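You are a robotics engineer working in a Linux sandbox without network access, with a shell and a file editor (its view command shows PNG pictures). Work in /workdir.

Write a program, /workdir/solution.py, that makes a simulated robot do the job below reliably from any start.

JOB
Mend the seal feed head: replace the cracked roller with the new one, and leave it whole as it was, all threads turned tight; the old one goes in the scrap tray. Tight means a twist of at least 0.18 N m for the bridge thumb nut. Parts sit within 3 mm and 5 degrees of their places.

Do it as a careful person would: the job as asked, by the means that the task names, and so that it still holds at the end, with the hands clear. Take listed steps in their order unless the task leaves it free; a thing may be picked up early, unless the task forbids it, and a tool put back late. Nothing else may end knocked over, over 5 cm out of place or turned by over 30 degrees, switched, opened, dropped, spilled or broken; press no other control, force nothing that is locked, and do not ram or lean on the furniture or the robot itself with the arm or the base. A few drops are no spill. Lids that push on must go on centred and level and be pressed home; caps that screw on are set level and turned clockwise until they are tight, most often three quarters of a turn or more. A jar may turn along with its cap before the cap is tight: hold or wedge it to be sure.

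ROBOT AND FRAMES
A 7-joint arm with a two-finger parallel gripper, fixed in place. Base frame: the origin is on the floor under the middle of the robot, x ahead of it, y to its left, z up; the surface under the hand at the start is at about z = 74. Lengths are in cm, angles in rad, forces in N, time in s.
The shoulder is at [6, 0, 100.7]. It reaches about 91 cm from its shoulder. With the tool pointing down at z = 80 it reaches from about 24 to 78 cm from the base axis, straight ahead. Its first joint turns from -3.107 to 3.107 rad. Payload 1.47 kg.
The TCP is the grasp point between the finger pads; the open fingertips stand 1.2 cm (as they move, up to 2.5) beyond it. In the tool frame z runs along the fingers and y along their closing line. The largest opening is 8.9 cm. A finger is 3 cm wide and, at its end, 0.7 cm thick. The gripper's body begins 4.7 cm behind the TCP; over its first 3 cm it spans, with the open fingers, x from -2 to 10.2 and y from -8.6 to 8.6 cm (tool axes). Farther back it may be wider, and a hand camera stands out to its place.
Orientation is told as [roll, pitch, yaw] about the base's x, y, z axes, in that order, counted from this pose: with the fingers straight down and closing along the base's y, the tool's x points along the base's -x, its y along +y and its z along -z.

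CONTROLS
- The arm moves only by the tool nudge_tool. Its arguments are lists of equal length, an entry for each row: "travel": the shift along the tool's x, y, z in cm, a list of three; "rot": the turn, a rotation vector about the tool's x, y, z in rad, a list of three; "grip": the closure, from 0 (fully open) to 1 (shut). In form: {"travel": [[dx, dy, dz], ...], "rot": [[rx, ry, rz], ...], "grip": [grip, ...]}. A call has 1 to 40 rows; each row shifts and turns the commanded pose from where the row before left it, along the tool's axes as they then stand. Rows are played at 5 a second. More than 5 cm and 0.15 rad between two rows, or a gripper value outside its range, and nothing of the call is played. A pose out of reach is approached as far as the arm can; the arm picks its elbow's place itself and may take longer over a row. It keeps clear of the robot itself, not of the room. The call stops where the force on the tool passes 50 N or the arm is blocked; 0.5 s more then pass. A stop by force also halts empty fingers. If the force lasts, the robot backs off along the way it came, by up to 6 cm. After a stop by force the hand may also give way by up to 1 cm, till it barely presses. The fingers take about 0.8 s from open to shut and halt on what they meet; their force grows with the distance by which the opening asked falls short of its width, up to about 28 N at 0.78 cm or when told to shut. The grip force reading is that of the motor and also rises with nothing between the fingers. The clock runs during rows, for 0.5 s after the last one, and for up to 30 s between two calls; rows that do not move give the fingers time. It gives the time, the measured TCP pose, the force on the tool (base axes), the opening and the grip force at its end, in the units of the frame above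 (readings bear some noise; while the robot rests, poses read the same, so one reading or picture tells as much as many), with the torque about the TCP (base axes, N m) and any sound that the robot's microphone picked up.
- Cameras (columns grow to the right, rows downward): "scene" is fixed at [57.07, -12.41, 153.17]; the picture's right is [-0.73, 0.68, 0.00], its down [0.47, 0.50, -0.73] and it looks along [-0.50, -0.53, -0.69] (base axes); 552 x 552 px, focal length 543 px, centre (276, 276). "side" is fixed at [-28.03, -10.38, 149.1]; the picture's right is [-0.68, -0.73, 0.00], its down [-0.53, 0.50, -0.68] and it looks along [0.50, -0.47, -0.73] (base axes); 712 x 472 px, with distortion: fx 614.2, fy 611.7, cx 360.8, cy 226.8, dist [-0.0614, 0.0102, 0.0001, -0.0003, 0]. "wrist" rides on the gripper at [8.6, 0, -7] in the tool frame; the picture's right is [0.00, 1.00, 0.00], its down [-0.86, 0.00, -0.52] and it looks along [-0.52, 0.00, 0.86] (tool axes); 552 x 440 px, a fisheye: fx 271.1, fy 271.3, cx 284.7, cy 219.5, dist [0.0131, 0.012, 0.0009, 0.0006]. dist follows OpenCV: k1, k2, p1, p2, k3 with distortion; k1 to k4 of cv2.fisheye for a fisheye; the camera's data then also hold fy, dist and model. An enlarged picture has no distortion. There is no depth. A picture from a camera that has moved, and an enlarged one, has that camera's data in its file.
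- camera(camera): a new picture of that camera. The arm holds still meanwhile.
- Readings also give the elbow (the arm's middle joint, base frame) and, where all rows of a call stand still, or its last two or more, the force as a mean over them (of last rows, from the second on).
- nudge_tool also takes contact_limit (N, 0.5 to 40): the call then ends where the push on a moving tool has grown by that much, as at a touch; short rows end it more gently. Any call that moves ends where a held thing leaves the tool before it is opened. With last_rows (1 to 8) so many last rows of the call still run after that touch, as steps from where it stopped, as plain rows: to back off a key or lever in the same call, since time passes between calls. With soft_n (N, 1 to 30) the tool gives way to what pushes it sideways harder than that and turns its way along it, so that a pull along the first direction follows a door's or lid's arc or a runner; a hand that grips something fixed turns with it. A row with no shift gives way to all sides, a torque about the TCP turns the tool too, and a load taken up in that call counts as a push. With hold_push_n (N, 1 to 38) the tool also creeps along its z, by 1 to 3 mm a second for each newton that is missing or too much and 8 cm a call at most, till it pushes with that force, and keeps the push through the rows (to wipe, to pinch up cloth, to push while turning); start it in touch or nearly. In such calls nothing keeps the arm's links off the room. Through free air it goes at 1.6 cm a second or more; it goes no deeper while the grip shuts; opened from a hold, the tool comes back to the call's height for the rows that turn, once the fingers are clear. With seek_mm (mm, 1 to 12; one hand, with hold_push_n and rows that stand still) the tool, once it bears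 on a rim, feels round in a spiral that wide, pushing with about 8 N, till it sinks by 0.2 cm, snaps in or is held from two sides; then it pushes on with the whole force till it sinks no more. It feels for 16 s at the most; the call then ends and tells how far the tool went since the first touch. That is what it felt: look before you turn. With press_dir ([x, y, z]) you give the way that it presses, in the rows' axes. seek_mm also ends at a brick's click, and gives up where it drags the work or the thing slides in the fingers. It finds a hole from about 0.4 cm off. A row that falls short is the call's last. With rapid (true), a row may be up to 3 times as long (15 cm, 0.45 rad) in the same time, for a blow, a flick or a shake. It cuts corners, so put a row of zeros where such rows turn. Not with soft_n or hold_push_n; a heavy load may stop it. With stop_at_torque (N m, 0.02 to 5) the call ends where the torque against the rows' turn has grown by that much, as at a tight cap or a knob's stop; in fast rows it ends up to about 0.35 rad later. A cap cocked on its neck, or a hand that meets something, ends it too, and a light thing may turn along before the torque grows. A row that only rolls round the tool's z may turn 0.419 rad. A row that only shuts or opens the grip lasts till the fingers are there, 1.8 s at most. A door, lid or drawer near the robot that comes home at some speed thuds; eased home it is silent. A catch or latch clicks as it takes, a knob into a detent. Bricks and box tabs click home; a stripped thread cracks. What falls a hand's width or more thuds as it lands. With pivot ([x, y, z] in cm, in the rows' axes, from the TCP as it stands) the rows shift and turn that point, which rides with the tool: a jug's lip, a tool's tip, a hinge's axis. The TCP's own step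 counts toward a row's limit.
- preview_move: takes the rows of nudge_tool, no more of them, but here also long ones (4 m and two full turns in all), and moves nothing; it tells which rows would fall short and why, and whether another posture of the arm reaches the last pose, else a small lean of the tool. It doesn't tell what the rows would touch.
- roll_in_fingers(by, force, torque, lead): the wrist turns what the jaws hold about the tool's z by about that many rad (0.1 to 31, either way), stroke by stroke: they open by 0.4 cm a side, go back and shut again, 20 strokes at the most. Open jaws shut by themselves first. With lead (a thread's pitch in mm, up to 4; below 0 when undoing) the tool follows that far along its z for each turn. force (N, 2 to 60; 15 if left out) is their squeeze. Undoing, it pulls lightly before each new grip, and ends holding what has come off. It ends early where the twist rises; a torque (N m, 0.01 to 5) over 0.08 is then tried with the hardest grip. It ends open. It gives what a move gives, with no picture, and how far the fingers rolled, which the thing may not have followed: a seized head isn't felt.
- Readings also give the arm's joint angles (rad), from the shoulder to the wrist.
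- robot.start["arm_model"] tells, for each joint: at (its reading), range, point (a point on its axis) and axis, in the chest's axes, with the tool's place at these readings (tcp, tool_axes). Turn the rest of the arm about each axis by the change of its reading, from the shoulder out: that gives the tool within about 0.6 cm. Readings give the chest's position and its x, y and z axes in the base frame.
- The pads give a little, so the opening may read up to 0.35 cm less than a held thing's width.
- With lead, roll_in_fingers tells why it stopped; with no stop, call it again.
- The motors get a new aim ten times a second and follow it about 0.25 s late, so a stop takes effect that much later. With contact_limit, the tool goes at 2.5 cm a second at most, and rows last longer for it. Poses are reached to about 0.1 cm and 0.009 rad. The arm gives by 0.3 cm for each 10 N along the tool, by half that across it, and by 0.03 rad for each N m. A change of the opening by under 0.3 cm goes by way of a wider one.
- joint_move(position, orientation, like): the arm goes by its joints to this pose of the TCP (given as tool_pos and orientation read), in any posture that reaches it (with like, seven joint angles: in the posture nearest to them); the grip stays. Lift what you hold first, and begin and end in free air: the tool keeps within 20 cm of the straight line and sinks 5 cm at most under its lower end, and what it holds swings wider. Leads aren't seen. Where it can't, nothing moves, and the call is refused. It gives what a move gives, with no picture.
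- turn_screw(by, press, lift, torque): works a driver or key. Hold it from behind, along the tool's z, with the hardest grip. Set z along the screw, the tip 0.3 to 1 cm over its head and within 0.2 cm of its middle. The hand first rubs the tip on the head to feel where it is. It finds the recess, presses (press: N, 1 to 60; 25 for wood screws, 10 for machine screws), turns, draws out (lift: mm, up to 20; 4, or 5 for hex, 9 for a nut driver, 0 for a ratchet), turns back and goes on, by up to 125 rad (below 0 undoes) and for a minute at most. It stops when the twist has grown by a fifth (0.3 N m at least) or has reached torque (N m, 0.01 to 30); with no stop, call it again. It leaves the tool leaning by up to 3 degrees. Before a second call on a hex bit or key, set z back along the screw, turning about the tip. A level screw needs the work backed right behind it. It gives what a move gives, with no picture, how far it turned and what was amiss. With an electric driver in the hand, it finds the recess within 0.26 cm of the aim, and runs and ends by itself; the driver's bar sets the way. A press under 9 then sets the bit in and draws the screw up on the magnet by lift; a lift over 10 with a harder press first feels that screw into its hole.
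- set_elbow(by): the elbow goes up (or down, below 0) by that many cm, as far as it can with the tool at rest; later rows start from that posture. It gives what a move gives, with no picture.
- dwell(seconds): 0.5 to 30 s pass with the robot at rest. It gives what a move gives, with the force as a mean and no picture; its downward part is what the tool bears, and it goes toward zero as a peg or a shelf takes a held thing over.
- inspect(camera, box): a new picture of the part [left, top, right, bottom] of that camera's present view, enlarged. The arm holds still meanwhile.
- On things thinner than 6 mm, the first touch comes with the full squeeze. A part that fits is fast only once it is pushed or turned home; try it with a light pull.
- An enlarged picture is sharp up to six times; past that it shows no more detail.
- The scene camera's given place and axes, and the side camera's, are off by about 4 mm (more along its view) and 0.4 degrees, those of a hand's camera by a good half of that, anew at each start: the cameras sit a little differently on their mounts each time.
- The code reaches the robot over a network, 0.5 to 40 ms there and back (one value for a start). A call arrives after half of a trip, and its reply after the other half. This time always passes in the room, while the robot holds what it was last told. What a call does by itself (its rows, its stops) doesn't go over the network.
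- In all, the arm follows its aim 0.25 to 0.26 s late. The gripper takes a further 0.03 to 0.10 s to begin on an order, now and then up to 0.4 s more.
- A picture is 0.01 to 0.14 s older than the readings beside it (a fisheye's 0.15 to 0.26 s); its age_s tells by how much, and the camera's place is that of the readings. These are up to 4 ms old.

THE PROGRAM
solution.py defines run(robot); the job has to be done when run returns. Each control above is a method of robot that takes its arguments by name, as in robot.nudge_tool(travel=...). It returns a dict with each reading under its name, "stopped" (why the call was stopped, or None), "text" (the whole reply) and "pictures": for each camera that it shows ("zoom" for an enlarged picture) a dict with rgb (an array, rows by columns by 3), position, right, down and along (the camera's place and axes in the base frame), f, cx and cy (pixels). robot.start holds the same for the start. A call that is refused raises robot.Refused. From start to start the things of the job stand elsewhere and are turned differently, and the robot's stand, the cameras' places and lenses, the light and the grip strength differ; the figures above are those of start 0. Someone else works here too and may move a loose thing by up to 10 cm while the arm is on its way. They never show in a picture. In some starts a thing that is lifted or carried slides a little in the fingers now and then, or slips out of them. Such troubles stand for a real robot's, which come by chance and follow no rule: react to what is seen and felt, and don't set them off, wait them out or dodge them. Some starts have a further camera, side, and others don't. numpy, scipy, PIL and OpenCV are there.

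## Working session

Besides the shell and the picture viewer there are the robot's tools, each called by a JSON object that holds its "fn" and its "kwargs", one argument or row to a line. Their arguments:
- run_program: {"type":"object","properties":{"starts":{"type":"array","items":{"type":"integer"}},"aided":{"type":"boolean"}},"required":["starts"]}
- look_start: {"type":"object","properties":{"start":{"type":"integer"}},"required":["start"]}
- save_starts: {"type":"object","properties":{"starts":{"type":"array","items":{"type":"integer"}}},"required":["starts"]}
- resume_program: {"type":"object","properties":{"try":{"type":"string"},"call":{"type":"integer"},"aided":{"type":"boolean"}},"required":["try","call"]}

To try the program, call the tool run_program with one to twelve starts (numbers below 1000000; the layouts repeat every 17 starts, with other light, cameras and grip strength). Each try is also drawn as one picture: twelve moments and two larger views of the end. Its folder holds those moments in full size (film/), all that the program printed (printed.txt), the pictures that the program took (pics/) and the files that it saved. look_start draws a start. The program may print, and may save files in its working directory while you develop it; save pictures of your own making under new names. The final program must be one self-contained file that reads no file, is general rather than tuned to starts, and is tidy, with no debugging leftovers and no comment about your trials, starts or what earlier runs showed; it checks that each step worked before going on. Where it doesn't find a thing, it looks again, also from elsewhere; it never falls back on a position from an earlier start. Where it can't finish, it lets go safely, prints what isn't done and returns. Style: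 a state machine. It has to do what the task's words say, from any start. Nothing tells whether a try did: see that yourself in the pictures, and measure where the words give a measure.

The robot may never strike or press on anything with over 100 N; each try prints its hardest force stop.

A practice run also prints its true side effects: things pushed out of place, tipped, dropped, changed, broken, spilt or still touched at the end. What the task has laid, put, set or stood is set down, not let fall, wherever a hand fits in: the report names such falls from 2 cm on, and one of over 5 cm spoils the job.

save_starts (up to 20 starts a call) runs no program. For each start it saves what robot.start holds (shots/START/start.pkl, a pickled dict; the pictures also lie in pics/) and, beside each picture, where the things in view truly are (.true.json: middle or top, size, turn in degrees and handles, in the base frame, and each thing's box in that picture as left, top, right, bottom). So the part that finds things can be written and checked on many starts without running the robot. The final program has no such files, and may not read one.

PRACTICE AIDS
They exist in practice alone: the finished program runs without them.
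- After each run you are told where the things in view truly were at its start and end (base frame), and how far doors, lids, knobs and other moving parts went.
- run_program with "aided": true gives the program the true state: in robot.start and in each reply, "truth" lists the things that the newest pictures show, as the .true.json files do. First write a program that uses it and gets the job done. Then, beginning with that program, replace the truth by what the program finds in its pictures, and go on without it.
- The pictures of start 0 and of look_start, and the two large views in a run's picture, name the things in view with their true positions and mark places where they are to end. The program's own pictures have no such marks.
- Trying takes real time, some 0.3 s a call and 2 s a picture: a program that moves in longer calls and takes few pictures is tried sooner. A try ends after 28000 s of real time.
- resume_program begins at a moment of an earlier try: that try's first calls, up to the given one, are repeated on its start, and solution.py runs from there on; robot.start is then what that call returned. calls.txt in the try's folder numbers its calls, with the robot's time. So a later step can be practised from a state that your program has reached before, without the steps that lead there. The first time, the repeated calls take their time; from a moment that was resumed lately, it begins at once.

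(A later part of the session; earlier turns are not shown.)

```bash
cd /workdir; cat dev/bench.py
```

```text
# ---------------------------------------------------------------- what is on the bench, and plans made on that

TABLE_HEIGHT = 74.0
CRUISE, HOVER = 14.5, 5.0
FLIP = Pose([0, 0, 0], turn([math.pi, 0, 0]))


@dataclass(frozen=True)
class Grip:
    """A way to hold a part: at a point, across one of its axes (None: any diameter), the tips `bite` past it."""
    point: tuple
    across: object
    width: float
    bite: float
    cost: float = 0.0


@dataclass(frozen=True)
class Kind:
    """What like parts share. The first grip is the plain one, with which a part is put on its pin."""
    shape: Shape
    half_height: float
    seat_height: float
    pin_top: float
    two_faced: bool
    grips: tuple


ROLLERS = Kind(ROLLER, 1.2, 4.7, AXLE_TOP, True, (Grip((0, 0, 0), None, 5.0, 0.75), Grip((0, 0, 0), 2, 2.4, 0.8, 1)))
FLANGES = Kind(FLANGE, 0.6, 6.5, AXLE_TOP, False,
               (Grip((0, 0, 0.25), None, 2.1, 0.36), Grip((0, 0, -0.46), None, 5.6, 0.5, 1),
                Grip((0, 0, 0), 2, 1.2, 0.6, 2)))
NUTS = Kind(NUT, 0.8, 9.1, STUD_TOP, False, (Grip((0, 0, 0.3), None, 2.55, 0.79), Grip((0, 0, 0), 2, 1.6, 0.6, 2)))
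BRIDGES = Kind(BRIDGE, 0.5, 7.8, STUD_TOP, True,
               tuple(Grip((x, 0, 0), across, width, 0.32, abs(x) / 3)
                     for x in (0, -2, 2, -4, 4) for across, width in ((1, 2.4), (2, 1.0))))


@dataclass(eq=False)
class Part:
    name: str
    kind: Kind
    colour: int
    seat_x: float
    pose: Pose = None

    @property
    def shape(self):
        return self.kind.shape

    @property
    def slides(self):
        """The moves that leave it lying as it lies."""
        return slides_and_yaw(9) if self.kind is BRIDGES else SLIDES

    def tool_for(self, grip, axes, shift=0.0, shallow=0.0):
        """The tool's pose for a grip with these tool axes."""
        offset = [shift, 0, tip_reach(grip.width) - grip.bite + shallow]
        return Pose(self.pose.apply(grip.point) - axes @ offset, axes)


def tool_across(line, pitch):
    """Tool axes that close along a line, and lean about it from as upright as that allows."""
    down = unit(line[2] * line - UP)
    return np.column_stack([np.cross(line, down), line, down]) @ turn([0, pitch, 0])


def righting(kind, hold):
    """How the tool has to lean to set a held part down flat, as far as it may lean; and the tilt that remains."""
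    axis = hold.axes[:, 2]
    options = []
    for face in (axis, -axis) if kind.two_faced else (axis,):
        wanted = unit(np.cross(face, -UP) + [0, 1e-6, 0]) * angle_between(face, -UP)
        lean = np.clip(wanted, [-0.35, -0.65, 0], [0.35, 1.1, 0])
        options.append((turn(lean), angle_between(turn(lean) @ face, -UP)))
    return min(options, key=lambda option: option[1])


def lowest(shape, pose):
    return pose.apply(shape.skin)[:, 2].min()


def cheapest(candidates, clearance):
    """Of (cost, plan) pairs, the plan that costs least once a tight fit is counted in; None if all collide."""
    best = (math.inf, None)
    for cost, plan in sorted(candidates, key=lambda candidate: candidate[0])[:1500]:
        if cost >= best[0]:
            break
        room = clearance(plan)
        cost += 2.5 * max(0.0, 1.2 - room)
        if room > 0.1 and cost < best[0]:
            best = (cost, plan)
    return best[1]


class Bench:
    """Where things are believed to be, and where the hand can go among them."""

    def __init__(self, arm):
        self.arm = arm
        self.head = self.tray = self.leaflet = self.cells = self.bare = None
        self.nuts = [Part("first nut", NUTS, BLACK, STUD_X), Part("second nut", NUTS, BLACK, -STUD_X)]
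        self.bridge, self.flange = Part("bridge", BRIDGES, BLUE, 0), Part("flange", FLANGES, WHITE, AXLE_X)
        self.old, self.new = Part("cracked roller", ROLLERS, BROWN, AXLE_X), Part("new roller", ROLLERS, ORANGE, AXLE_X)
        self.parts = self.nuts + [self.bridge, self.flange, self.old, self.new]

    @property
    def table(self):
        return self.head.place[2]

    @property
    def work_axes(self):
        """The upright tool whose fingers close across the head."""
        poses = [Pose(self.head.place, upright(self.head.yaw + half)) for half in (0, math.pi)]
        return min(poses, key=lambda pose: abs(self.arm.wrist_angle(pose))).axes

    def seat(self, part):
        return self.head @ Pose([part.seat_x, 0, part.kind.seat_height])

    def on_pin(self, part):
        offset = part.pose.place - self.seat(part).place
        return math.hypot(*offset[:2]) < 0.35 and -0.3 < offset[2] < 5 and part.pose.axes[2, 2] > 0.99

    def in_tray(self, part):
        return bool((np.abs(self.tray.local(part.pose.place)) < [4.6, 3.1, 2.0]).all())

    def things(self, but=None):
        known = [(HEAD, self.head), (TRAY, self.tray), (LEAFLET, self.leaflet)]
        known += [(part.shape, part.pose) for part in self.parts if part is not but]
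        return [(shape, pose) for shape, pose in known if pose is not None]

    def clearance(self, shape, pose, but=None):
        return min(separation(shape, pose, *thing) for thing in self.things(but))

    def hand_clearance(self, tool, opening, part):
        """The room that hand and forearm have on their way down to this pose."""
        hand, forearm = hand_shape(round(opening, 1)), self.arm.forearm(tool)
        room = min(self.clearance(hand, tool.raised(height), part) for height in (0, 2, 4))
        arm_room = min(shape.distance(pose.local(forearm)).min() for shape, pose in self.things(part))
        return min(room, 0.35 * (arm_room - 6))

    def reaches(self, tool):
        wrist = tool.apply([0, 0, -Arm.WRIST_BACK])
        return (min(self.arm.slack(tool), self.arm.slack(tool.raised(HOVER))) > 0
                and abs(self.arm.wrist_angle(tool)) < 2.6 and min(gap(wrist, UP), gap(tool.place, UP)) > 26)

    def roomy(self, point):
        """Whether the hand may turn freely with its TCP here."""
        return self.leaflet is None or LEAFLET.distance(self.leaflet.local(point + 7 * UP)) > 12.5

    def stand(self, pose):
        """The pose, drawn toward the head till the hand is free, and then within reach."""
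        for _ in range(40):
            if not self.roomy(pose.place) or gap(pose.place, UP) < 28:
                pose = Pose(pose.place + unit(at(self.head.place - pose.place, 0)), pose.axes)
        return self.arm.within_reach(pose)

    def lookouts(self, around):
        """Poses from which to look for something, beginning over a point."""
        places = [around] * 3 + list(self.head.apply(circle(20, 0, count=4)[0]))
        poses = [self.arm.with_wrist(at(place, self.table + 24), angle)
                 for place, angle in zip(places, (0, 2.1, -2.1, 0, 2.1, 0, -2.1))]
        return [self.stand(pose) for pose in poses]

    def chart(self, views):
        """Notes where the views show bare table around the head."""
        self.cells = plan_points(self.head.place, 40, self.table, 1.0)
        self.bare = np.any([view.sample(view.mask(TABLE), self.cells) > 0.9 for view in views], 0)

    def shun(self, place):
        self.bare &= np.linalg.norm((self.cells - place)[..., :2], axis=-1) > 3

    def parking_spots(self, part):
        """Places of bare table for a part: (cost, point). Near the head is good, under a carrying path is not."""
        room = cv2.distanceTransform(np.pad(self.bare, 1).astype(np.uint8), cv2.DIST_L2, 5)[1:-1, 1:-1][::2, ::2]
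        cells = self.cells[::2, ::2]
        for shape, pose in self.things(part):
            room = np.minimum(room, shape.distance(pose.local(cells + UP)))
        cost = 0.1 * np.linalg.norm(cells - self.head.place, axis=-1)
        cost += 0.3 * np.maximum(0, min(part.shape.radius + 5, 9) - room)
        for end in (self.tray, self.new.pose):
            cost += np.maximum(0, 1 - gap_to_path(cells, self.head.place, end.place) / 7)
        usable = room > min(part.shape.radius + 3.5, 6.5)
        slack = [self.arm.slack(Pose(cell + CRUISE * UP, TOOL_DOWN)) for cell in cells[usable]]
        spots = [(price + 0.3 * max(0.0, 4 - left), cell)
                 for price, left, cell in zip(cost[usable], slack, cells[usable]) if left > 0]
        return sorted(spots, key=lambda spot: spot[0])[:150]

    def tray_spots(self):
        return [(0.5 * math.hypot(*offset[:2]), self.tray.apply(offset))
                for offset in grid([-2, 0, 2], [-1, 0, 1], [TRAY_FLOOR])]

    def plan_set_down(self, part, hold, opening, spots, margin):
        """The tool's pose at which the held part, or else a fingertip, touches down on one of the spots."""
        lean, _ = righting(part.kind, hold)
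        hand = hand_shape(round(opening, 1))
        candidates = []
        for swing, pitch in grid(np.arange(-5, 7) * math.pi / 6, [0, -0.2, 0.2] if margin == 0 else [0]):
            axes = turn(swing * UP) @ self.work_axes @ turn([0, pitch, 0]) @ lean
            origin = Pose(-axes @ hold.place, axes)
            height = -min(lowest(part.shape, origin @ hold), lowest(hand, origin))
            for cost, spot in spots:
                tool = Pose(origin.place + spot + height * UP, axes)
                if self.reaches(tool):
                    candidates.append((cost + 0.3 * abs(swing) + 8 * abs(pitch), tool))

        def clearance(tool):
            above = tool.raised(1.2)
            room = self.clearance(part.shape, above @ hold, part) - margin
            return min(room, self.hand_clearance(above, opening + 1.5, part)) if room > 0 else room

        return cheapest(candidates, clearance)

    def closing_lines(self, part, grip):
        """The nearly level directions in which the fingers can close for a grip."""
        axis = part.pose.axes[:, 2]
        if grip.across is not None:
            lines = [sign * part.pose.axes[:, grip.across] for sign in (1, -1)]
        else:
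            first = unit(np.cross(axis, self.work_axes[:, 0] if abs(axis[2]) > 0.99 else UP))
            lines = turn(np.outer(np.arange(24) * math.pi / 12, axis)) @ first
        return [line for line in lines if abs(line[2]) < (0.3 if grip.across is None else 0.6)]

    def plan_grasp(self, part):
        """The tool's pose, the grip and the opening with which to take a part; None if there is no way."""
        plain = part.kind.grips[0]
        if self.on_pin(part):
            return part.tool_for(plain, self.work_axes), plain, plain.width + 1.7
        home = (self.seat(part).axes.T @ self.work_axes)[:, 1]
        candidates = []
        for grip in part.kind.grips:
            shut = hand_shape(grip.width)
            for line in self.closing_lines(part, grip):
                turned = angle_between(line, part.pose.axes @ home if part.kind is BRIDGES else self.work_axes[:, 1])
                for pitch in (0, 0.15, -0.15, 0.3, -0.3, 0.45, -0.45, 0.6, -0.6, 0.85, 1.05):
                    axes = tool_across(line, pitch)
                    if not self.reaches(part.tool_for(grip, axes)):
                        continue
                    for shift, shallow in grid([0, -0.55, 0.55, -1.05, 1.05], [0, 0.3, 0.55]):
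                        tool = part.tool_for(grip, axes, shift, shallow)
                        if shallow > grip.bite - 0.15 or lowest(shut, tool) < self.table + 0.1:
                            continue
                        hold = tool.inverse() @ part.pose
                        lean, tilt = righting(part.kind, hold)
                        landing = Pose([0, 0, 0], TOOL_DOWN @ lean)
                        fall = max(0.0, lowest(part.shape, landing @ hold) - lowest(shut, landing))
                        cost = (grip.cost + 6 * tilt + fall + 1.2 * abs(pitch) + 1.5 * (pitch != 0) + 3 * abs(line[2])
                                + 0.8 * abs(shift) + 2 * shallow + 0.15 * turned)
                        candidates += [(cost, (tool, grip, grip.width + 1.7)), (cost + 1, (tool, grip, grip.width + 0.9))]

        def clearance(plan):
            tool, grip, opening = plan
            if separation(hand_shape(round(grip.width + 0.3, 1)), tool, part.shape, part.pose) < 0.05:
                return 0.0
            return self.hand_clearance(tool, opening, part)

        return cheapest(candidates, clearance)
```

```bash
cd /workdir; sed -n 1,300p dev/job.py
```

```text
# ---------------------------------------------------------------- the job

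class State(Enum):
    SURVEY = auto()
    MEASURE = auto()
    NEXT = auto()
    SEARCH = auto()
    GRASP = auto()
    UNSCREW = auto()
    LIFT = auto()
    PARK = auto()
    SCRAP = auto()
    MOUNT = auto()
    SCREW = auto()
    CHECK = auto()
    RETREAT = auto()
    DONE = auto()


class Trouble(Exception):
    """A step didn't work; it can be tried again."""


class Job:
    """The state machine. Each state is a method that returns the next state."""

    STROKE = 2.2
    THREAD = 0.6
    RISE_PER_RAD = 0.1 / (2 * math.pi)
    TIGHT, ENOUGH = 0.3, 0.22
    MOST_SETBACKS = 10

    def __init__(self, robot):
        self.robot, self.arm = robot, Arm(robot)
        self.eyes, self.bench = Eyes(robot, self.arm), Bench(self.arm)
        bench = self.bench
        self.goals = [(part, State.PARK) for part in bench.nuts + [bench.bridge, bench.flange]]
        self.goals += [(bench.old, State.SCRAP)]
        self.goals += [(part, State.MOUNT) for part in [bench.new, bench.flange, bench.bridge] + bench.nuts]
        self.part = self.goal = self.grip = self.hold = None
        self.setbacks = 0
        self.surveyed = []

    def run(self):
        state = State.SURVEY
        while state is not State.DONE:
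            try:
                state = getattr(self, state.name.lower())()
            except (Trouble, self.robot.Refused) as trouble:
                state = self.recover(state, trouble)

    def recover(self, state, trouble):
        print(f"{state.name.lower()}: {trouble}")
        self.setbacks += 1
        if state is State.RETREAT:
            return State.DONE
        if self.setbacks > self.MOST_SETBACKS:
            return State.RETREAT
        if self.part is None:
            return State.SURVEY
        if self.hold is not None:
            return State.LIFT
        if self.grip is not None:
            self.let_go()
        return State.SEARCH

    # ---- moving

    def check_hold(self):
        lost = self.hold is not None and (self.arm.opening < self.grip.width - 0.6
                                          or "left the tool" in (self.arm.reply["stopped"] or ""))
        if lost:
            self.part.pose, self.hold = self.arm.pose @ self.hold, None
            raise Trouble(f"the {self.part.name} slipped out of the fingers")

    def touches(self, goal, limit, step):
        """Moves toward a pose, feeling its way; tells whether it ended on a touch."""
        stopped = self.arm.line(goal, step, contact_limit=limit)["stopped"]
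        self.check_hold()
        return bool(stopped)

    def go(self, goal):
        """A straight move through free air."""
        lag = Rotation.from_matrix(self.arm.pose.axes.T @ goal.axes).magnitude()
        if np.linalg.norm(goal.place - self.arm.pose.place) > 0.4 or lag > 0.03:
            stopped = self.arm.line(goal, 4.5 if self.hold is None else 3.0)["stopped"]
            self.check_hold()
            if stopped or np.linalg.norm(goal.place - self.arm.pose.place) > 2:
                raise Trouble(f"the hand didn't get through ({stopped or 'out of reach'})")

    def settle(self, goal):
        """Closes in on a pose that is near already."""
        for _ in range(4):
            self.arm.line(goal, 1.0)
            self.check_hold()
            if np.linalg.norm(goal.place - self.arm.pose.place) < 0.08:
                break

    def travel(self, goal):
        """Rises, crosses over everything with the tool upright, and comes down gently on the goal."""
        arm, bench = self.arm, self.bench
        here = arm.aim
        if gap(here.place, goal.place) > 1.5 or Rotation.from_matrix(here.axes.T @ goal.axes).magnitude() > 0.15:
            turns = [here.axes, upright(here.yaw + math.pi), upright(goal.yaw + math.pi), goal.axes]
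            hang = 0 if self.hold is None else min(lowest(self.part.shape, Pose(0 * UP, axes) @ self.hold) for axes in turns)
            cruise = bench.table + CRUISE + max(0.0, -hang - 3)
            start, end = (at(pose.place, max(cruise, pose.place[2])) for pose in (here, goal))
            legs = [arm.within_reach(Pose(start, turns[0])), bench.stand(Pose(start, turns[1])),
                    bench.stand(Pose(end, turns[2])), arm.within_reach(Pose(end, turns[3]))]
            if not all(bench.roomy(point) and gap(point, UP) > 26 for point in np.linspace(legs[1].place, legs[2].place, 9)):
                legs.insert(2, Pose(at(bench.head.place, cruise), bench.work_axes))
            if arm.slack(Pose(start, turns[0])) < 0 and here.place[2] < cruise - HOVER:
                legs.insert(0, arm.within_reach(here.raised(3.0)))
            for leg in legs:
                self.go(leg)
        if goal.place[2] > min(arm.pose.place[2], bench.table + CRUISE) - 0.5:
            self.go(goal)
        elif self.touches(goal, 5, 0.5):
            raise Trouble("the hand met something on its way down")

    def let_go(self):
        self.hold = None
        self.arm.set_grip(closure(self.grip.width + 1.5))
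        self.grip = None

    def withdraw(self):
        """Lets go and rises clear of the part."""
        self.let_go()
        self.go(self.arm.within_reach(self.arm.aim.raised(HOVER)))

    # ---- looking

    def masked(self, view, part):
        """The view, with what is known to be there and isn't this part left out of account."""
        bench = self.bench
        others = [other for other in bench.parts if other is not part and other.pose is not None]
        if self.hold is not None:
            self.part.pose = self.arm.pose @ self.hold
        view.screens += [(HEAD, bench.head)] + [(other.shape, other.pose) for other in others]
        for shape, pose in ((FITTINGS, bench.head), (BASE, bench.head)):
            view.hide(view.silhouette(shape, pose), (WHITE, BLACK) if shape is FITTINGS else (BLACK,))
        for other in others:
            view.hide(view.silhouette(other.shape, other.pose), (other.colour,))
        if bench.leaflet is not None:
            view.hide(view.silhouette(LEAFLET, bench.leaflet))
        return view

    def close_up(self, part, margin=1.5):
        return self.masked(self.eyes.close_up(part.pose.apply(part.shape.skin), margin), part)

    def looks(self, around):
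        """Views from one place after another, for as long as more are asked for."""
        for pose in self.bench.lookouts(around):
            self.travel(pose)
            yield self.eyes.all_round()

    def confirm(self, part):
        """Checks in a close-up that the part lies about where and as it is believed to, and corrects its pose."""
        views, shape, least = [self.close_up(part, 2.0)], part.shape, 0.38
        if self.bench.on_pin(part):
            pose, score = fit_edges(views, shape, part.pose, SHIFTS[2:], 0.3)
        else:
            guesses = part.pose, fit_region(views, shape, part.colour, [part.pose], part.slides)[0][0]
            pose, score = max((fit_edges(views, shape, guess, part.slides, 0.4) for guess in guesses),
                              key=lambda fit: fit[1])
            if not part.kind.two_faced:
                least = max(least, fit_edges(views, shape, pose @ FLIP, part.slides, 0.8)[1])
        if score < least:
            raise Trouble(f"the {part.name} isn't where it was")
        shift, part.pose = gap(pose.place, part.pose.place), pose
        return shift

    def measure_hold(self):
        """Sees how the part sits in the fingers."""
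        part, tool = self.part, self.arm.pose
        part.pose = tool @ self.hold
        views = [self.close_up(part, 2.5)]
        self.check_hold()
        shifts = np.hstack([tool.axes.T, np.zeros((3, 3))])
        pitch = np.r_[0, 0, 0, tool.axes[:, 1] / part.shape.radius]
        pose, score = fit_edges(views, part.shape, part.pose, shifts[:2], 0.2)
        score += 0.04
        sunk, _ = fit_edges(views, part.shape, pose.raised(-1.0), SHIFTS[2:], 1.5)
        for guess, reach in ((pose, 0.9), (sunk, 0.3)):
            slid, _ = fit_edges(views, part.shape, guess, np.vstack([shifts[::2], pitch]), reach)
            slid, slid_score = fit_edges(views, part.shape, slid, np.vstack([shifts, pitch]), 0.1)
            if slid_score > score:
                pose, score = slid, slid_score
        part.pose, self.hold = pose, tool.inverse() @ pose

    def held_plainly(self):
        """Whether the part is held as it has to be to go on its pin."""
        kind, hold = self.part.kind, self.hold
        plain = kind.grips[0]
        depth = tip_reach(plain.width) - plain.bite + plain.point[2]
        return (self.grip is plain and hold.axes[2, 2] < -0.997 and abs(hold.place[0]) < 0.7
                and abs(hold.place[2] - depth) < 0.6)

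    def sight_tray(self):
        """Finds the tray anew; tells how far that is from where it was believed to be."""
        bench = self.bench
        before = (bench.tray or bench.head).place
        for views in chain([[self.eyes.wide()]], self.looks(before)):
            tray = find_tray([self.masked(views[-1], None)], bench.head.place, bench.table)
            if tray is not None:
                bench.tray = tray
                return gap(tray.place, before)
        raise Trouble("the scrap tray isn't to be seen")

    def examine(self, near):
        """Looks at a place from three sides; tells whether the part is there."""
        part, bench, views = self.part, self.bench, []
        ends = [at(near, bench.table), at(near, near[2] + 3)]
        for angle in np.array([1.9, 0, -1.9]) * math.copysign(1, self.arm.joints[6]):
            self.travel(bench.stand(self.arm.with_wrist(at(near, bench.table + CRUISE + 1.5), angle)))
            views.append(self.masked(self.eyes.close_up(ends, part.shape.radius + 3), part))
        pose, cover, score = locate(views, part, near, bench.table)
        if cover < 0.4 or score < 0.35:
            return False
        part.pose = pose
        return True

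    # ---- states

    def survey(self):
        """Finds the head from afar, goes over it and finds the leaflet behind it."""
        arm, bench = self.arm, self.bench
        self.go(arm.within_reach(Pose(at(arm.pose.place, max(arm.pose.place[2], TABLE_HEIGHT + 36)), arm.pose.axes)))
        views, ahead = self.eyes.first_views, arm.bearing(arm.pose.place)

        def swing_to(bearing, axes=None):
            pose = arm.with_wrist(at(arm.shoulder + 50 * heading(bearing), TABLE_HEIGHT + 35), 0)
            arm.swing(pose if axes is None else Pose(pose.place, axes))

        for sweep in (0, 0.7, -0.7, 1.4, -1.4, None):
            heads = [head for view in views for head in find_heads(view, 0 * UP, TABLE_HEIGHT)]
            if heads and not self.setbacks or heads and sweep:
                break
            if sweep is None:
                raise Trouble("the feed head isn't to be seen")
            swing_to(np.clip(ahead + sweep, -2.8, 2.8))
            views = self.eyes.all_round()
        rough = max(heads, key=lambda head: head[0])[1]
        bench.head = level(at(rough.place, TABLE_HEIGHT), rough.yaw)
        swing_to(arm.bearing(rough.place), bench.work_axes)
        self.go(arm.within_reach(Pose(at(rough.place, TABLE_HEIGHT + 31), bench.work_axes)))
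        above = self.eyes.wide()
        heads = [pose for _, pose in find_heads(above, rough.place, TABLE_HEIGHT) if gap(pose.place, rough.place) < 10]
        if not heads:
            raise Trouble("the feed head doesn't show from above")
        bench.head = level(at(heads[0].place, TABLE_HEIGHT), heads[0].yaw)
        bench.leaflet = find_leaflet([views[0], above], bench.head)
        self.surveyed = [*views, above]
        return State.MEASURE

    def measure(self):
        """Feels the bridge's height, measures head and hand camera together, and finds the other things."""
        arm, bench, eyes = self.arm, self.bench, self.eyes
        top = Pose([0, 0, BRIDGE_TOP])
        arm.grip = 1.0
        self.go(Pose(at(bench.head.place, bench.table + CRUISE + 1), bench.work_axes))
        holes = find_holes(eyes.close_up((bench.head @ top).apply([[-4, 0, 0], [4, 0, 0]]), 2), bench.head @ top)
        if holes is None:
            raise Trouble("the bridge's holes don't show")
        span = (holes[1] - holes[0]) * np.sign((holes[1] - holes[0]) @ bench.head.axes[:, 0])
        bench.head = level(at(holes.mean(0), bench.table), math.atan2(span[1], span[0]))
        contact = Pose(bench.head.place + (BRIDGE_TOP + tip_reach(0)) * UP, bench.work_axes)
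        if self.touches(contact.raised(1.2), 3, 0.4) or self.touches(contact.raised(-1.5), 3, 0.15):
            bench.head = bench.head.raised(arm.pose.place[2] - contact.place[2])
        else:
            raise Trouble("the bridge isn't to be felt")

        arm.grip = 0.0
        views, seen = [], []
        for angle, along in zip(np.array([2.1, 0.7, -0.7, -2.1]), (3.5, -3.5, 3.5, -3.5)):
            self.travel(bench.stand(arm.with_wrist(bench.head.apply([along, 0, CRUISE + 1]), angle)))
            views.append(eyes.close_up((bench.head @ top).apply([[-4, 0, 0], [4, 0, 0]]), 2))
            self.surveyed.append(eyes.wide())
            holes = find_holes(views[-1], bench.head @ top)
            if holes is not None:
                seen.append((views[-1].picture, views[-1].pixels(holes[np.argsort(bench.head.local(holes)[:, 0])])))
        if len(seen) < 3:
            raise Trouble("the bridge's holes don't show")
        trim, head, misfit = calibrate(seen, bench.head)
        if misfit > 0.12:
            raise Trouble("the views of the bridge disagree")
        eyes.trim = trim
        views = [eyes.view("wrist", view.picture, wide=False) for view in views]

        def flange_cover(head):
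            seat = head @ Pose([AXLE_X, 0, FLANGES.seat_height])
            return sum(view.sample(view.mask(WHITE), seat.apply(circle(2.4, -0.32)[0])).mean() for view in views)

        bench.head = max((head, level(head.place, head.yaw + math.pi)), key=flange_cover)
        for part in bench.parts:
            part.pose = None if part is bench.new else bench.seat(part)
        bench.chart(self.surveyed)
        self.find_loose_things()
```

```bash
cd /workdir; sed -n 300,560p dev/job.py
```

```text
        self.find_loose_things()
        return State.NEXT

    def find_loose_things(self):
        bench = self.bench
        first = [self.eyes.view("wrist", view.picture, wide=False) for view in self.surveyed[-5:]]
        for views in chain([first], self.looks(bench.head.place)):
            views = [self.masked(view, bench.new) for view in views]
            bench.tray = bench.tray or find_tray(views, bench.head.place, bench.table)
            places = sightings(views, bench.new, bench)
            if places and bench.new.pose is None:
                bench.new.pose = Pose(at(places[0], bench.table + ROLLERS.half_height))
            if bench.tray and bench.new.pose:
                return
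        raise Trouble("the new roller or the scrap tray isn't to be seen")

    def next(self):
        """Takes up the next goal."""
        if not self.goals:
            return State.CHECK
        self.part, self.goal = self.goals[0]
        self.setbacks = 0
        return State.GRASP

    def goal_reached(self):
        self.goals.pop(0)
        return State.NEXT

    def search(self):
        """Finds the part when it isn't where it was."""
        part, bench = self.part, self.bench
        self.arm.grip = closure(max(self.arm.opening, 4.0))
        tried = []
        if gap(part.pose.place, bench.seat(part).place) < 1.5 and self.examine(bench.seat(part).place):
            return State.GRASP
        for views in self.looks(part.pose.place):
            places = sightings([self.masked(view, part) for view in views[-1:]], part, bench)
            for place in [place for place in places if all(gap(place, other) > 2.5 for other in tried)][:2]:
                tried.append(place)
                if self.examine(place):
                    return State.GRASP
        raise Trouble(f"the {part.name} isn't to be found")

    def grasp(self):
        """Comes down round the part, sees that it is still there, and shuts the fingers on it."""
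        arm, part = self.arm, self.part
        plan = self.bench.plan_grasp(part)
        if plan is None:
            raise Trouble(f"the fingers can't get at the {part.name}")
        tool, grip, opening = plan
        relative = part.pose.inverse() @ tool
        arm.grip = closure(opening)
        self.travel(tool.raised(HOVER))
        if self.confirm(part) > 1.0:
            return State.GRASP
        tool = part.pose @ relative
        self.settle(tool.raised(3.0))
        if self.touches(tool, 5, 0.5) and arm.pose.place[2] > tool.place[2] + 0.3:
            raise Trouble(f"the fingers met something over the {part.name}")
        self.settle(Pose(at(tool.place, max(tool.place[2], arm.pose.place[2] * bool(arm.reply["stopped"]))), tool.axes))
        if self.confirm(part) > 0.4:
            raise Trouble(f"the {part.name} has moved")
        self.grip = grip
        arm.set_grip(1.0)
        if abs(arm.opening - grip.width) > 0.45:
            raise Trouble(f"the fingers didn't close on the {part.name}")
        return State.UNSCREW if part.kind is NUTS and self.bench.on_pin(part) else State.LIFT

    def regrip(self, wrist, height, grip):
        """Opens, turns the last joint to an angle, and takes the nut on its stud anew at a height over its seat."""
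        arm, nut = self.arm, self.part
        nut.pose = self.bench.seat(nut).raised(height)
        arm.set_grip(closure(self.grip.width + 1.5))
        arm.roll(wrist - arm.joints[6], trust=0.3)
        self.settle(nut.tool_for(self.grip, upright(arm.aim.yaw + math.pi)))
        arm.set_grip(grip)
        if abs(arm.opening - self.grip.width) > 0.45:
            raise Trouble(f"the fingers didn't close on the {nut.name}")

    def thread_holds(self):
        """Pulls lightly on the nut."""
        return bool(self.arm.line(self.arm.aim.raised(0.45), 0.1, contact_limit=4)["stopped"])

    def unscrew(self):
        """Turns the nut anticlockwise, stroke by stroke, till it comes off."""
        nut = self.part
        height = max(0.0, nut.pose.place[2] - self.bench.seat(nut).place[2])
        for _ in range(16):
            if height > self.THREAD - 0.15:
                before = self.arm.pose.place[2]
                if not self.thread_holds():
                    nut.pose = self.bench.seat(nut).raised(height + self.arm.pose.place[2] - before)
                    return State.LIFT
            self.regrip(self.STROKE, min(height, self.THREAD), 1.0)
            self.arm.roll(-2 * self.STROKE)
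            height = min(height + 2 * self.STROKE * self.RISE_PER_RAD, self.THREAD)
        raise Trouble(f"the {nut.name} doesn't come off")

    def lift(self):
        """Draws the part straight up and sees how it sits in the fingers."""
        arm, part = self.arm, self.part
        fresh = self.hold is None
        if fresh:
            hold = arm.pose.inverse() @ part.pose
            self.hold = Pose(hold.place - [0, hold.apply(self.grip.point)[1], 0], hold.axes)
        part.pose = arm.pose @ self.hold
        rise = self.bench.table + part.kind.pin_top + 1.0 - lowest(part.shape, part.pose)
        goal = arm.within_reach(arm.aim.raised(max(rise, 1.0) if self.bench.on_pin(part) else 3.0))
        if self.touches(goal, 15, 0.5):
            self.hold = None
            raise Trouble(f"the {part.name} is caught")
        self.measure_hold()
        if not fresh:
            return State.PARK
        if self.goal is State.SCRAP:
            return State.SCRAP if righting(part.kind, self.hold)[1] < 0.2 else State.PARK
        return self.goal if self.held_plainly() else State.PARK

    def set_down(self, tool):
        """Lowers the part till it touches, and lets go."""
        arm, part = self.arm, self.part
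        expected = lowest(part.shape, tool @ self.hold)
        self.travel(tool.raised(3.5))
        self.touches(tool.raised(-1.0), 3, 0.25)
        if arm.pose.place[2] > tool.place[2] + 0.5:
            self.measure_hold()
        part.pose = arm.pose @ self.hold
        if not -0.7 < lowest(part.shape, part.pose) - expected < 0.6:
            self.bench.shun(tool.place)
            raise Trouble(f"the {part.name} doesn't touch down where it should")
        self.withdraw()

    def park(self):
        """Lays the part on bare table, as flat as the wrist allows."""
        part, bench = self.part, self.bench
        tool = bench.plan_set_down(part, self.hold, self.grip.width, bench.parking_spots(part), 2.8)
        if tool is None:
            raise Trouble(f"there is no room for the {part.name}")
        tilt = righting(part.kind, self.hold)[1]
        self.set_down(tool)
        if tilt > 0.3:
            self.setbacks += 1
            return State.SEARCH
        part.pose = level(at(part.pose.place, bench.table + part.kind.half_height), part.pose.yaw)
        self.confirm(part)
        if self.goal is State.PARK:
            return self.goal_reached()
        self.setbacks += 1
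        return State.GRASP if self.setbacks <= self.MOST_SETBACKS else State.RETREAT

    def scrap(self):
        """Lays the cracked roller in the tray."""
        part, bench = self.part, self.bench
        tool = bench.plan_set_down(part, self.hold, self.grip.width, bench.tray_spots(), 0.0)
        if tool is None:
            raise Trouble("the hand can't get into the tray")
        self.travel(self.arm.within_reach(Pose(at(tool.place, bench.table + CRUISE), tool.axes)))
        if self.sight_tray() > 1.0:
            return State.SCRAP
        self.set_down(tool)
        part.pose = level(at(part.pose.place, bench.table + TRAY_FLOOR + part.kind.half_height))
        self.confirm(part)
        self.sight_tray()
        if not bench.in_tray(part):
            raise Trouble(f"the {part.name} isn't in the tray")
        return self.goal_reached()

    def mount(self):
        """Sets the part on its pin and lets it down."""
        arm, part, bench = self.arm, self.part, self.bench
        seat = bench.seat(part).raised(self.THREAD * (part.kind is NUTS))
        axes = arm.with_wrist(seat.place, -self.STROKE).axes if part.kind is NUTS else bench.work_axes
        entry = bench.table + part.kind.pin_top + part.kind.half_height - seat.place[2]

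        def tool(height):
            return Pose(seat.place + height * UP - axes @ self.hold.place, axes)

        self.travel(tool(entry + 1.3))
        self.settle(tool(entry + 1.0))
        self.measure_hold()
        if not self.held_plainly():
            raise Trouble(f"the {part.name} has slid in the fingers")
        self.settle(tool(entry + 0.4))
        self.touches(tool(-0.6), 4, 0.2)
        if arm.pose.place[2] > tool(0.3).place[2]:
            arm.rows(np.zeros((5, 6)), trust=1.0, hold_push_n=6, seek_mm=4)
            self.check_hold()
            self.touches(Pose(at(arm.aim.place, tool(-0.6).place[2]), arm.aim.axes), 4, 0.2)
        if arm.pose.place[2] > tool(0.3).place[2]:
            raise Trouble(f"the {part.name} doesn't go down on its pin")
        if part.kind is NUTS:
            return State.SCREW
        part.pose = seat
        self.withdraw()
        self.confirm_seated(part)
        return self.goal_reached()

    def confirm_seated(self, part):
        part.pose = self.bench.seat(part)
        self.confirm(part)
        if abs(part.pose.place[2] - self.bench.seat(part).place[2]) > 0.25:
            raise Trouble(f"the {part.name} isn't down on its seat")
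        part.pose = self.bench.seat(part)

    def screw(self):
        """Starts the nut on its thread, runs it down and tightens it."""
        arm, nut = self.arm, self.part
        arm.roll(self.STROKE - arm.joints[6], self.hold.place, 1.0, hold_push_n=3, stop_at_torque=0.12)
        if not self.thread_holds():
            raise Trouble(f"the {nut.name} hasn't caught its thread")
        self.hold, height = None, self.THREAD
        for _ in range(16):
            height = max(0.0, height - 2 * self.STROKE * self.RISE_PER_RAD)
            self.regrip(-self.STROKE, height, closure(2.1))
            if arm.roll(2 * self.STROKE, stop_at_torque=0.12)["stopped"] and self.tighten(height):
                self.withdraw()
                self.confirm_seated(nut)
                return self.goal_reached()
        raise Trouble(f"the {nut.name} doesn't get tight")

    def tighten(self, height):
        """Turns on in small steps with the hardest grip; tells whether the twist has come up."""
        self.regrip(-1.5, min(height, 0.1), 1.0)
        twists = []
        while len(twists) < (45 if max(twists, default=0) > 0.15 else 12):
            twists.append(self.arm.roll(0.065)["ft_torque"][2])
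            if sum(twists[-2:]) > 2 * self.TIGHT:
                return True
        return np.convolve(twists, np.ones(3) / 3).max() > self.ENOUGH

    def check(self):
        """Sees once more that the cracked roller lies in the tray."""
        bench = self.bench
        self.goals, self.part, self.goal = [(bench.old, State.SCRAP)], bench.old, State.SCRAP
        self.travel(bench.stand(self.arm.with_wrist(at(bench.old.pose.place, bench.table + CRUISE), 0)))
        self.sight_tray()
        self.confirm(bench.old)
        if not bench.in_tray(bench.old):
            return State.GRASP
        self.goals.clear()
        return State.RETREAT

    def retreat(self):
        """Sets down what is still held, takes the hand clear, and tells what isn't done."""
        arm = self.arm
        verbs = {State.PARK: "take off", State.SCRAP: "scrap", State.MOUNT: "fit"}
        left = ", ".join(f"{verbs[goal]} the {part.name}" for part, goal in self.goals)
        print(f"Not done: {left}." if left else "The feed head is mended.")
        if self.hold is not None:
            arm.line(arm.aim.raised(self.bench.table - arm.aim.place[2]), 0.3, contact_limit=3)
        if self.grip is not None:
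            self.let_go()
        self.go(arm.within_reach(Pose(at(arm.aim.place, max(arm.aim.place[2], TABLE_HEIGHT + 24)), arm.aim.axes)))
        return State.DONE


def run(robot):
    Job(robot).run()
```

```bash
cd /workdir; cat dev/h.py dev/wrap.py dev/drop.py dev/ed.py; ls runs | tail -12; ls runs/015_start4 | head -20
```

```text
import pickle,glob,sys,math,numpy as np,cv2,time
np.set_printoptions(precision=3,suppress=True,linewidth=200)
def load(*names):
    g={}
    exec('\n'.join(open('/workdir/dev/%s.py'%n).read() for n in names),g); return g
RUNS=['008_start%d'%s for s in (0,1,2,3,6,8,10,11,12,13,15,16)]+['007_start%d'%s for s in (5,7,12)]
def log(r):
    L=pickle.load(open('/workdir/runs/%s/log.pkl'%r,'rb')); return {e[0]:e for e in L}
def tr(e,name,near=None):
    c=[t for t in e[4] if name in t['name'] and 'centre' in t]
    if not c: return None
    return c[0] if near is None else min(c,key=lambda t:np.linalg.norm(np.array(t['centre'])-near))
def head(L):
    e=L['over']; o=np.array(tr(e,'axle bridge')['centre'],float); c=np.array(tr(e,'flange')['centre'])-o
    return o,math.atan2(c[1],c[0])
def sheet(ims,n,size,out='/tmp/a.png'):
    L=[]
    for t,im in ims:
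        im=np.ascontiguousarray(im[:,:,::-1]) if im.ndim==3 else cv2.cvtColor(im.astype(np.uint8),cv2.COLOR_GRAY2BGR)
        s=size/max(im.shape[:2]); im=cv2.resize(im,None,fx=s,fy=s,interpolation=cv2.INTER_AREA)
        c=np.zeros((size,size,3),np.uint8); c[:im.shape[0],:im.shape[1]]=im[:size,:size]; cv2.putText(c,str(t),(3,14),0,0.5,(0,255,255),1); L.append(c)
    while len(L)%n:L.append(np.zeros_like(L[0]))
    cv2.imwrite(out,np.vstack([np.hstack(L[i:i+n]) for i in range(0,len(L),n)]))
def dots(im,px,col=(0,255,0),r=1):
    for p in np.asarray(px).reshape(-1,2):
        if np.abs(p).max()<3000: cv2.circle(im,(int(round(p[0])),int(round(p[1]))),r,col,-1)
    return im
PAL=np.array([[120,0,120],[190,170,120],[255,255,255],[0,0,0],[20,30,110],[0,110,255],[255,150,0],[110,60,20],[255,0,0]],np.uint8)
class Diverged(Exception): pass
def calls(run):
    st,L=pickle.load(open('/workdir/runs/%s/calls.pkl'%run,'rb')); return st,L
def pic(run,i,L,name=None):
    r=L[i][2]; name=name or list(r['pictures'])[0]
    F=sorted((f for f in glob.glob('/workdir/runs/%s/pics/*.png'%run) if not f.split('/')[-1].startswith('000_')),key=lambda f:int(f.split('/')[-1].split('_')[0]))
    f=[F[sum(len(e[2].get('pictures') or {}) for e in L[:i])]]
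    return dict(r['pictures'][name],rgb=np.ascontiguousarray(cv2.imread(f[0])[:,:,::-1]))
OFFSET={}
class Replay:
    replay=True
    class Refused(Exception): pass
    def __init__(s,run,stop=None): s.run=run; s.start,s.L=calls(run); s.i=0; s.stop=stop
    def __getattr__(s,name):
        def call(**k):
            if s.i>=len(s.L) or s.L[s.i][0]!=name or s.i==s.stop: raise Diverged(s.i,name)
            r=dict(s.L[s.i][2])
            if 'refused' in r: s.i+=1; raise s.Refused(r['refused'])
            if name in('camera','inspect'): r['pictures']={n:pic(s.run,s.i,s.L,n) for n in r['pictures']}
            s.i+=1; return r
        return call
ALL=('head','shapes','view','arm','bench','find','job')
def replay(run,stop=None,wrap=False):
    g=load(*ALL,*(['wrap'] if wrap else [])); R=Replay(run,stop); job=g['Job'](g['_Spy'](R) if wrap else R)
    try: job.run()
    except Diverged as e: print('stopped at',e)
    return g,job,R
def show(run,a,b,L=None):
    L=L or calls(run)[1]
    for i in range(a,min(b,len(L))):
        n,k,r=L[i]
        if 'tool_pos' in r and n!='dwell': print(i,len(k.get('travel',[])),k.get('contact_limit',''),r['time_s'],*np.round(r['tool_pos'],2),'|',*np.round(r['orientation'],2),'| q7',round(r['joint angles'][6],1),'F',*r['force'],'o',r['opening'],(r['stopped'] or '')[11:52])
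def trace(run,a=0,b=9999,only=None):
    import re
    for l in open('/workdir/runs/%s/trace.txt'%run):
        w=l.split()
        if w and w[0].isdigit() and a<=int(w[0])<=b and (only is None or re.search(only,l)): print(re.sub(r'\[ ','[',' '.join(w))[:140])
import re
NAMES={'first':'nut','second':'nut','bridge':'axle bridge','flange':'guide flange','cracked':'cracked roller','new':'new roller'}
def truth_at(L,i,name,near=None):
    for j in range(min(i,len(L)-1),-1,-1):
        c=[t for t in L[j][2].get('truth',[]) if name in t['name'] and 'centre' in t]
        if c: return c[0] if near is None else min(c,key=lambda t:np.linalg.norm(np.array(t['centre'])-near))
def locs(run,most=99):
    st,L=calls(run); part=None; out=[]
    for l in open('/workdir/runs/%s/trace.txt'%run):
        w=l.replace('[',' ').replace(']',' ').split()
        if len(w)<2 or not w[0].isdigit(): continue
        i=int(w[0])
        if w[1]=='SEARCH': part=w[2]
        if w[1]=='DROP': out.append(' '.join(w[:3])+' %s'%np.round([float(x) for x in w[-3:]],1))
        if w[1]=='locate':
            v=np.array([float(x) for x in w[2:]]); t=truth_at(L,i-1,NAMES[part],v[:3])
            out.append('   %d %s tilt %.0f/%s err %.2f z %.1f cov %.2f sc %.2f'%(i,part,math.degrees(math.acos(np.clip(v[5],-1,1))),t['tilt'],np.linalg.norm(v[:3]-t['centre']),t['centre'][2]-74,v[6],v[7]))
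    print(run); print('\n'.join(out[:most]))


# ---- practice only
import pickle, time, traceback
_LOG = []
_TRACE = []
def _strip(r):
    r = dict(r)
    if r.get("pictures"):
        r["pictures"] = {k: {a: b for a, b in p.items() if a != "rgb"} for k, p in r["pictures"].items()}
    return r
class _Spy:
    def __init__(self, robot):
        self._r, self.start, self.Refused = robot, robot.start, robot.Refused
        self.truth = robot.start.get("truth")
    def __getattr__(self, name):
        def call(**k):
            try:
                r = getattr(self._r, name)(**k)
            except self.Refused as e:
                _LOG.append((name, k, {"refused": str(e)})); raise
            _LOG.append((name, k, _strip(r))); return r
        return call
def note(*a):
    _TRACE.append("%4d " % len(_LOG) + " ".join(str(np.round(x, 3)) if isinstance(x, (float, np.ndarray)) else str(x) for x in a))
def _traced(name):
    f = getattr(Job, name)
    def g(self, *a):
        note(name.upper(), self.part and self.part.name, self.arm.reply.get("time_s"), "cpu %.0f" % time.process_time(), *[x for x in a if isinstance(x, Exception)])
        return f(self, *a)
    setattr(Job, name, g)
for _s in State:
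    if _s is not State.DONE: _traced(_s.name.lower())
_traced("recover")
def _watch(name):
    f = globals()[name]
    def g(*a, **k):
        r = f(*a, **k)
        if name == "fit_edges" and a[1] is not HOLE and len(a[0]) == 1: note("   edges", len(a[3]), a[4], r[0].place, "d", r[0].place - a[2].place, "up %.3f" % r[0].axes[2, 2], float(r[1]))
        if name == "fit_region" and a[1] is not TRAY and len(a[0]) == 1: note("   region", r[0][0].place, float(r[0][1]))
        if name == "locate": note("   locate", r[0].place, r[0].axes[:, 2], float(r[1]), float(r[2]))
        if name == "calibrate": note("   cal", r[0], r[1].place, r[1].yaw, float(r[2]))
        if name in ("find_tray", "find_leaflet"): note("   " + name, r and r.place, r and r.yaw)
        return r
    globals()[name] = g
for _n in ("fit_edges", "fit_region", "locate", "calibrate", "find_tray", "find_leaflet"): _watch(_n)
HOOKS = []
Job.MOST_SETBACKS = 4
def run(robot):
    job = None
    try:
        job = Job(_Spy(robot))
        for h in HOOKS: h(job)
        job.run()
        print("END goals left", len(job.goals), "t", job.arm.reply["time_s"], "calls", len(_LOG), "cpu %.0f" % time.process_time())
    except Exception:
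        print(traceback.format_exc()[-900:])
        pass
    finally:
        if True:
            pickle.dump((robot.start, _LOG), open("calls.pkl", "wb"))
            open("trace.txt", "w").write("\n".join(_TRACE) + "\n")
Job.MOST_SETBACKS = 7
def _drops(job):
    rng = np.random.default_rng(int(abs(job.robot.start["tool_pos"][0] * 100 + job.eyes.first_views[0].origin[0] * 1000)))
    left = {p.name: 1 for p in job.bench.parts}
    go = job.go
    def dropping(goal):
        if job.hold is not None and left[job.part.name] and gap(goal.place, job.arm.pose.place) > 6 and rng.random() < 0.6:
            left[job.part.name] -= 1
            share = rng.uniform(0.1, 0.9)
            go(Pose(job.arm.pose.place + share * (goal.place - job.arm.pose.place), job.arm.aim.axes))
            note("DROP", job.part.name, job.bench.head.local((job.arm.pose @ job.hold).place))
            job.arm.grip = closure(job.grip.width + 1.2)
            job.arm.rows([[*(1.5 * job.arm.pose.axes.T @ unit(goal.place - job.arm.pose.place)), 0, 0, 0]] * 2)
            job.arm.set_grip(1.0); job.check_hold()
        go(goal)
    job.go = dropping
HOOKS.append(_drops)
def _quick(self):
    self.goals = self.goals[:-1] if len(self.goals) == 1 else self.goals
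    return _next(self)
_next = Job.next
Job.next = _quick
def ed(name,*pairs):
    p='/workdir/dev/%s.py'%name; s=open(p).read()
    for a,b in zip(pairs[::2],pairs[1::2]):
        assert s.count(a)==1,(s.count(a),a)
        s=s.replace(a,b)
    open(p,'w').write(s)
014_start0
014_start12
014_start7
014_start8
015_start1
015_start2
015_start3
015_start4
015_start5
015_start6
015_start7
015_start9
calls.pkl
calls.txt
film
film.png
pics
printed.txt
solution.py
trace.txt
```

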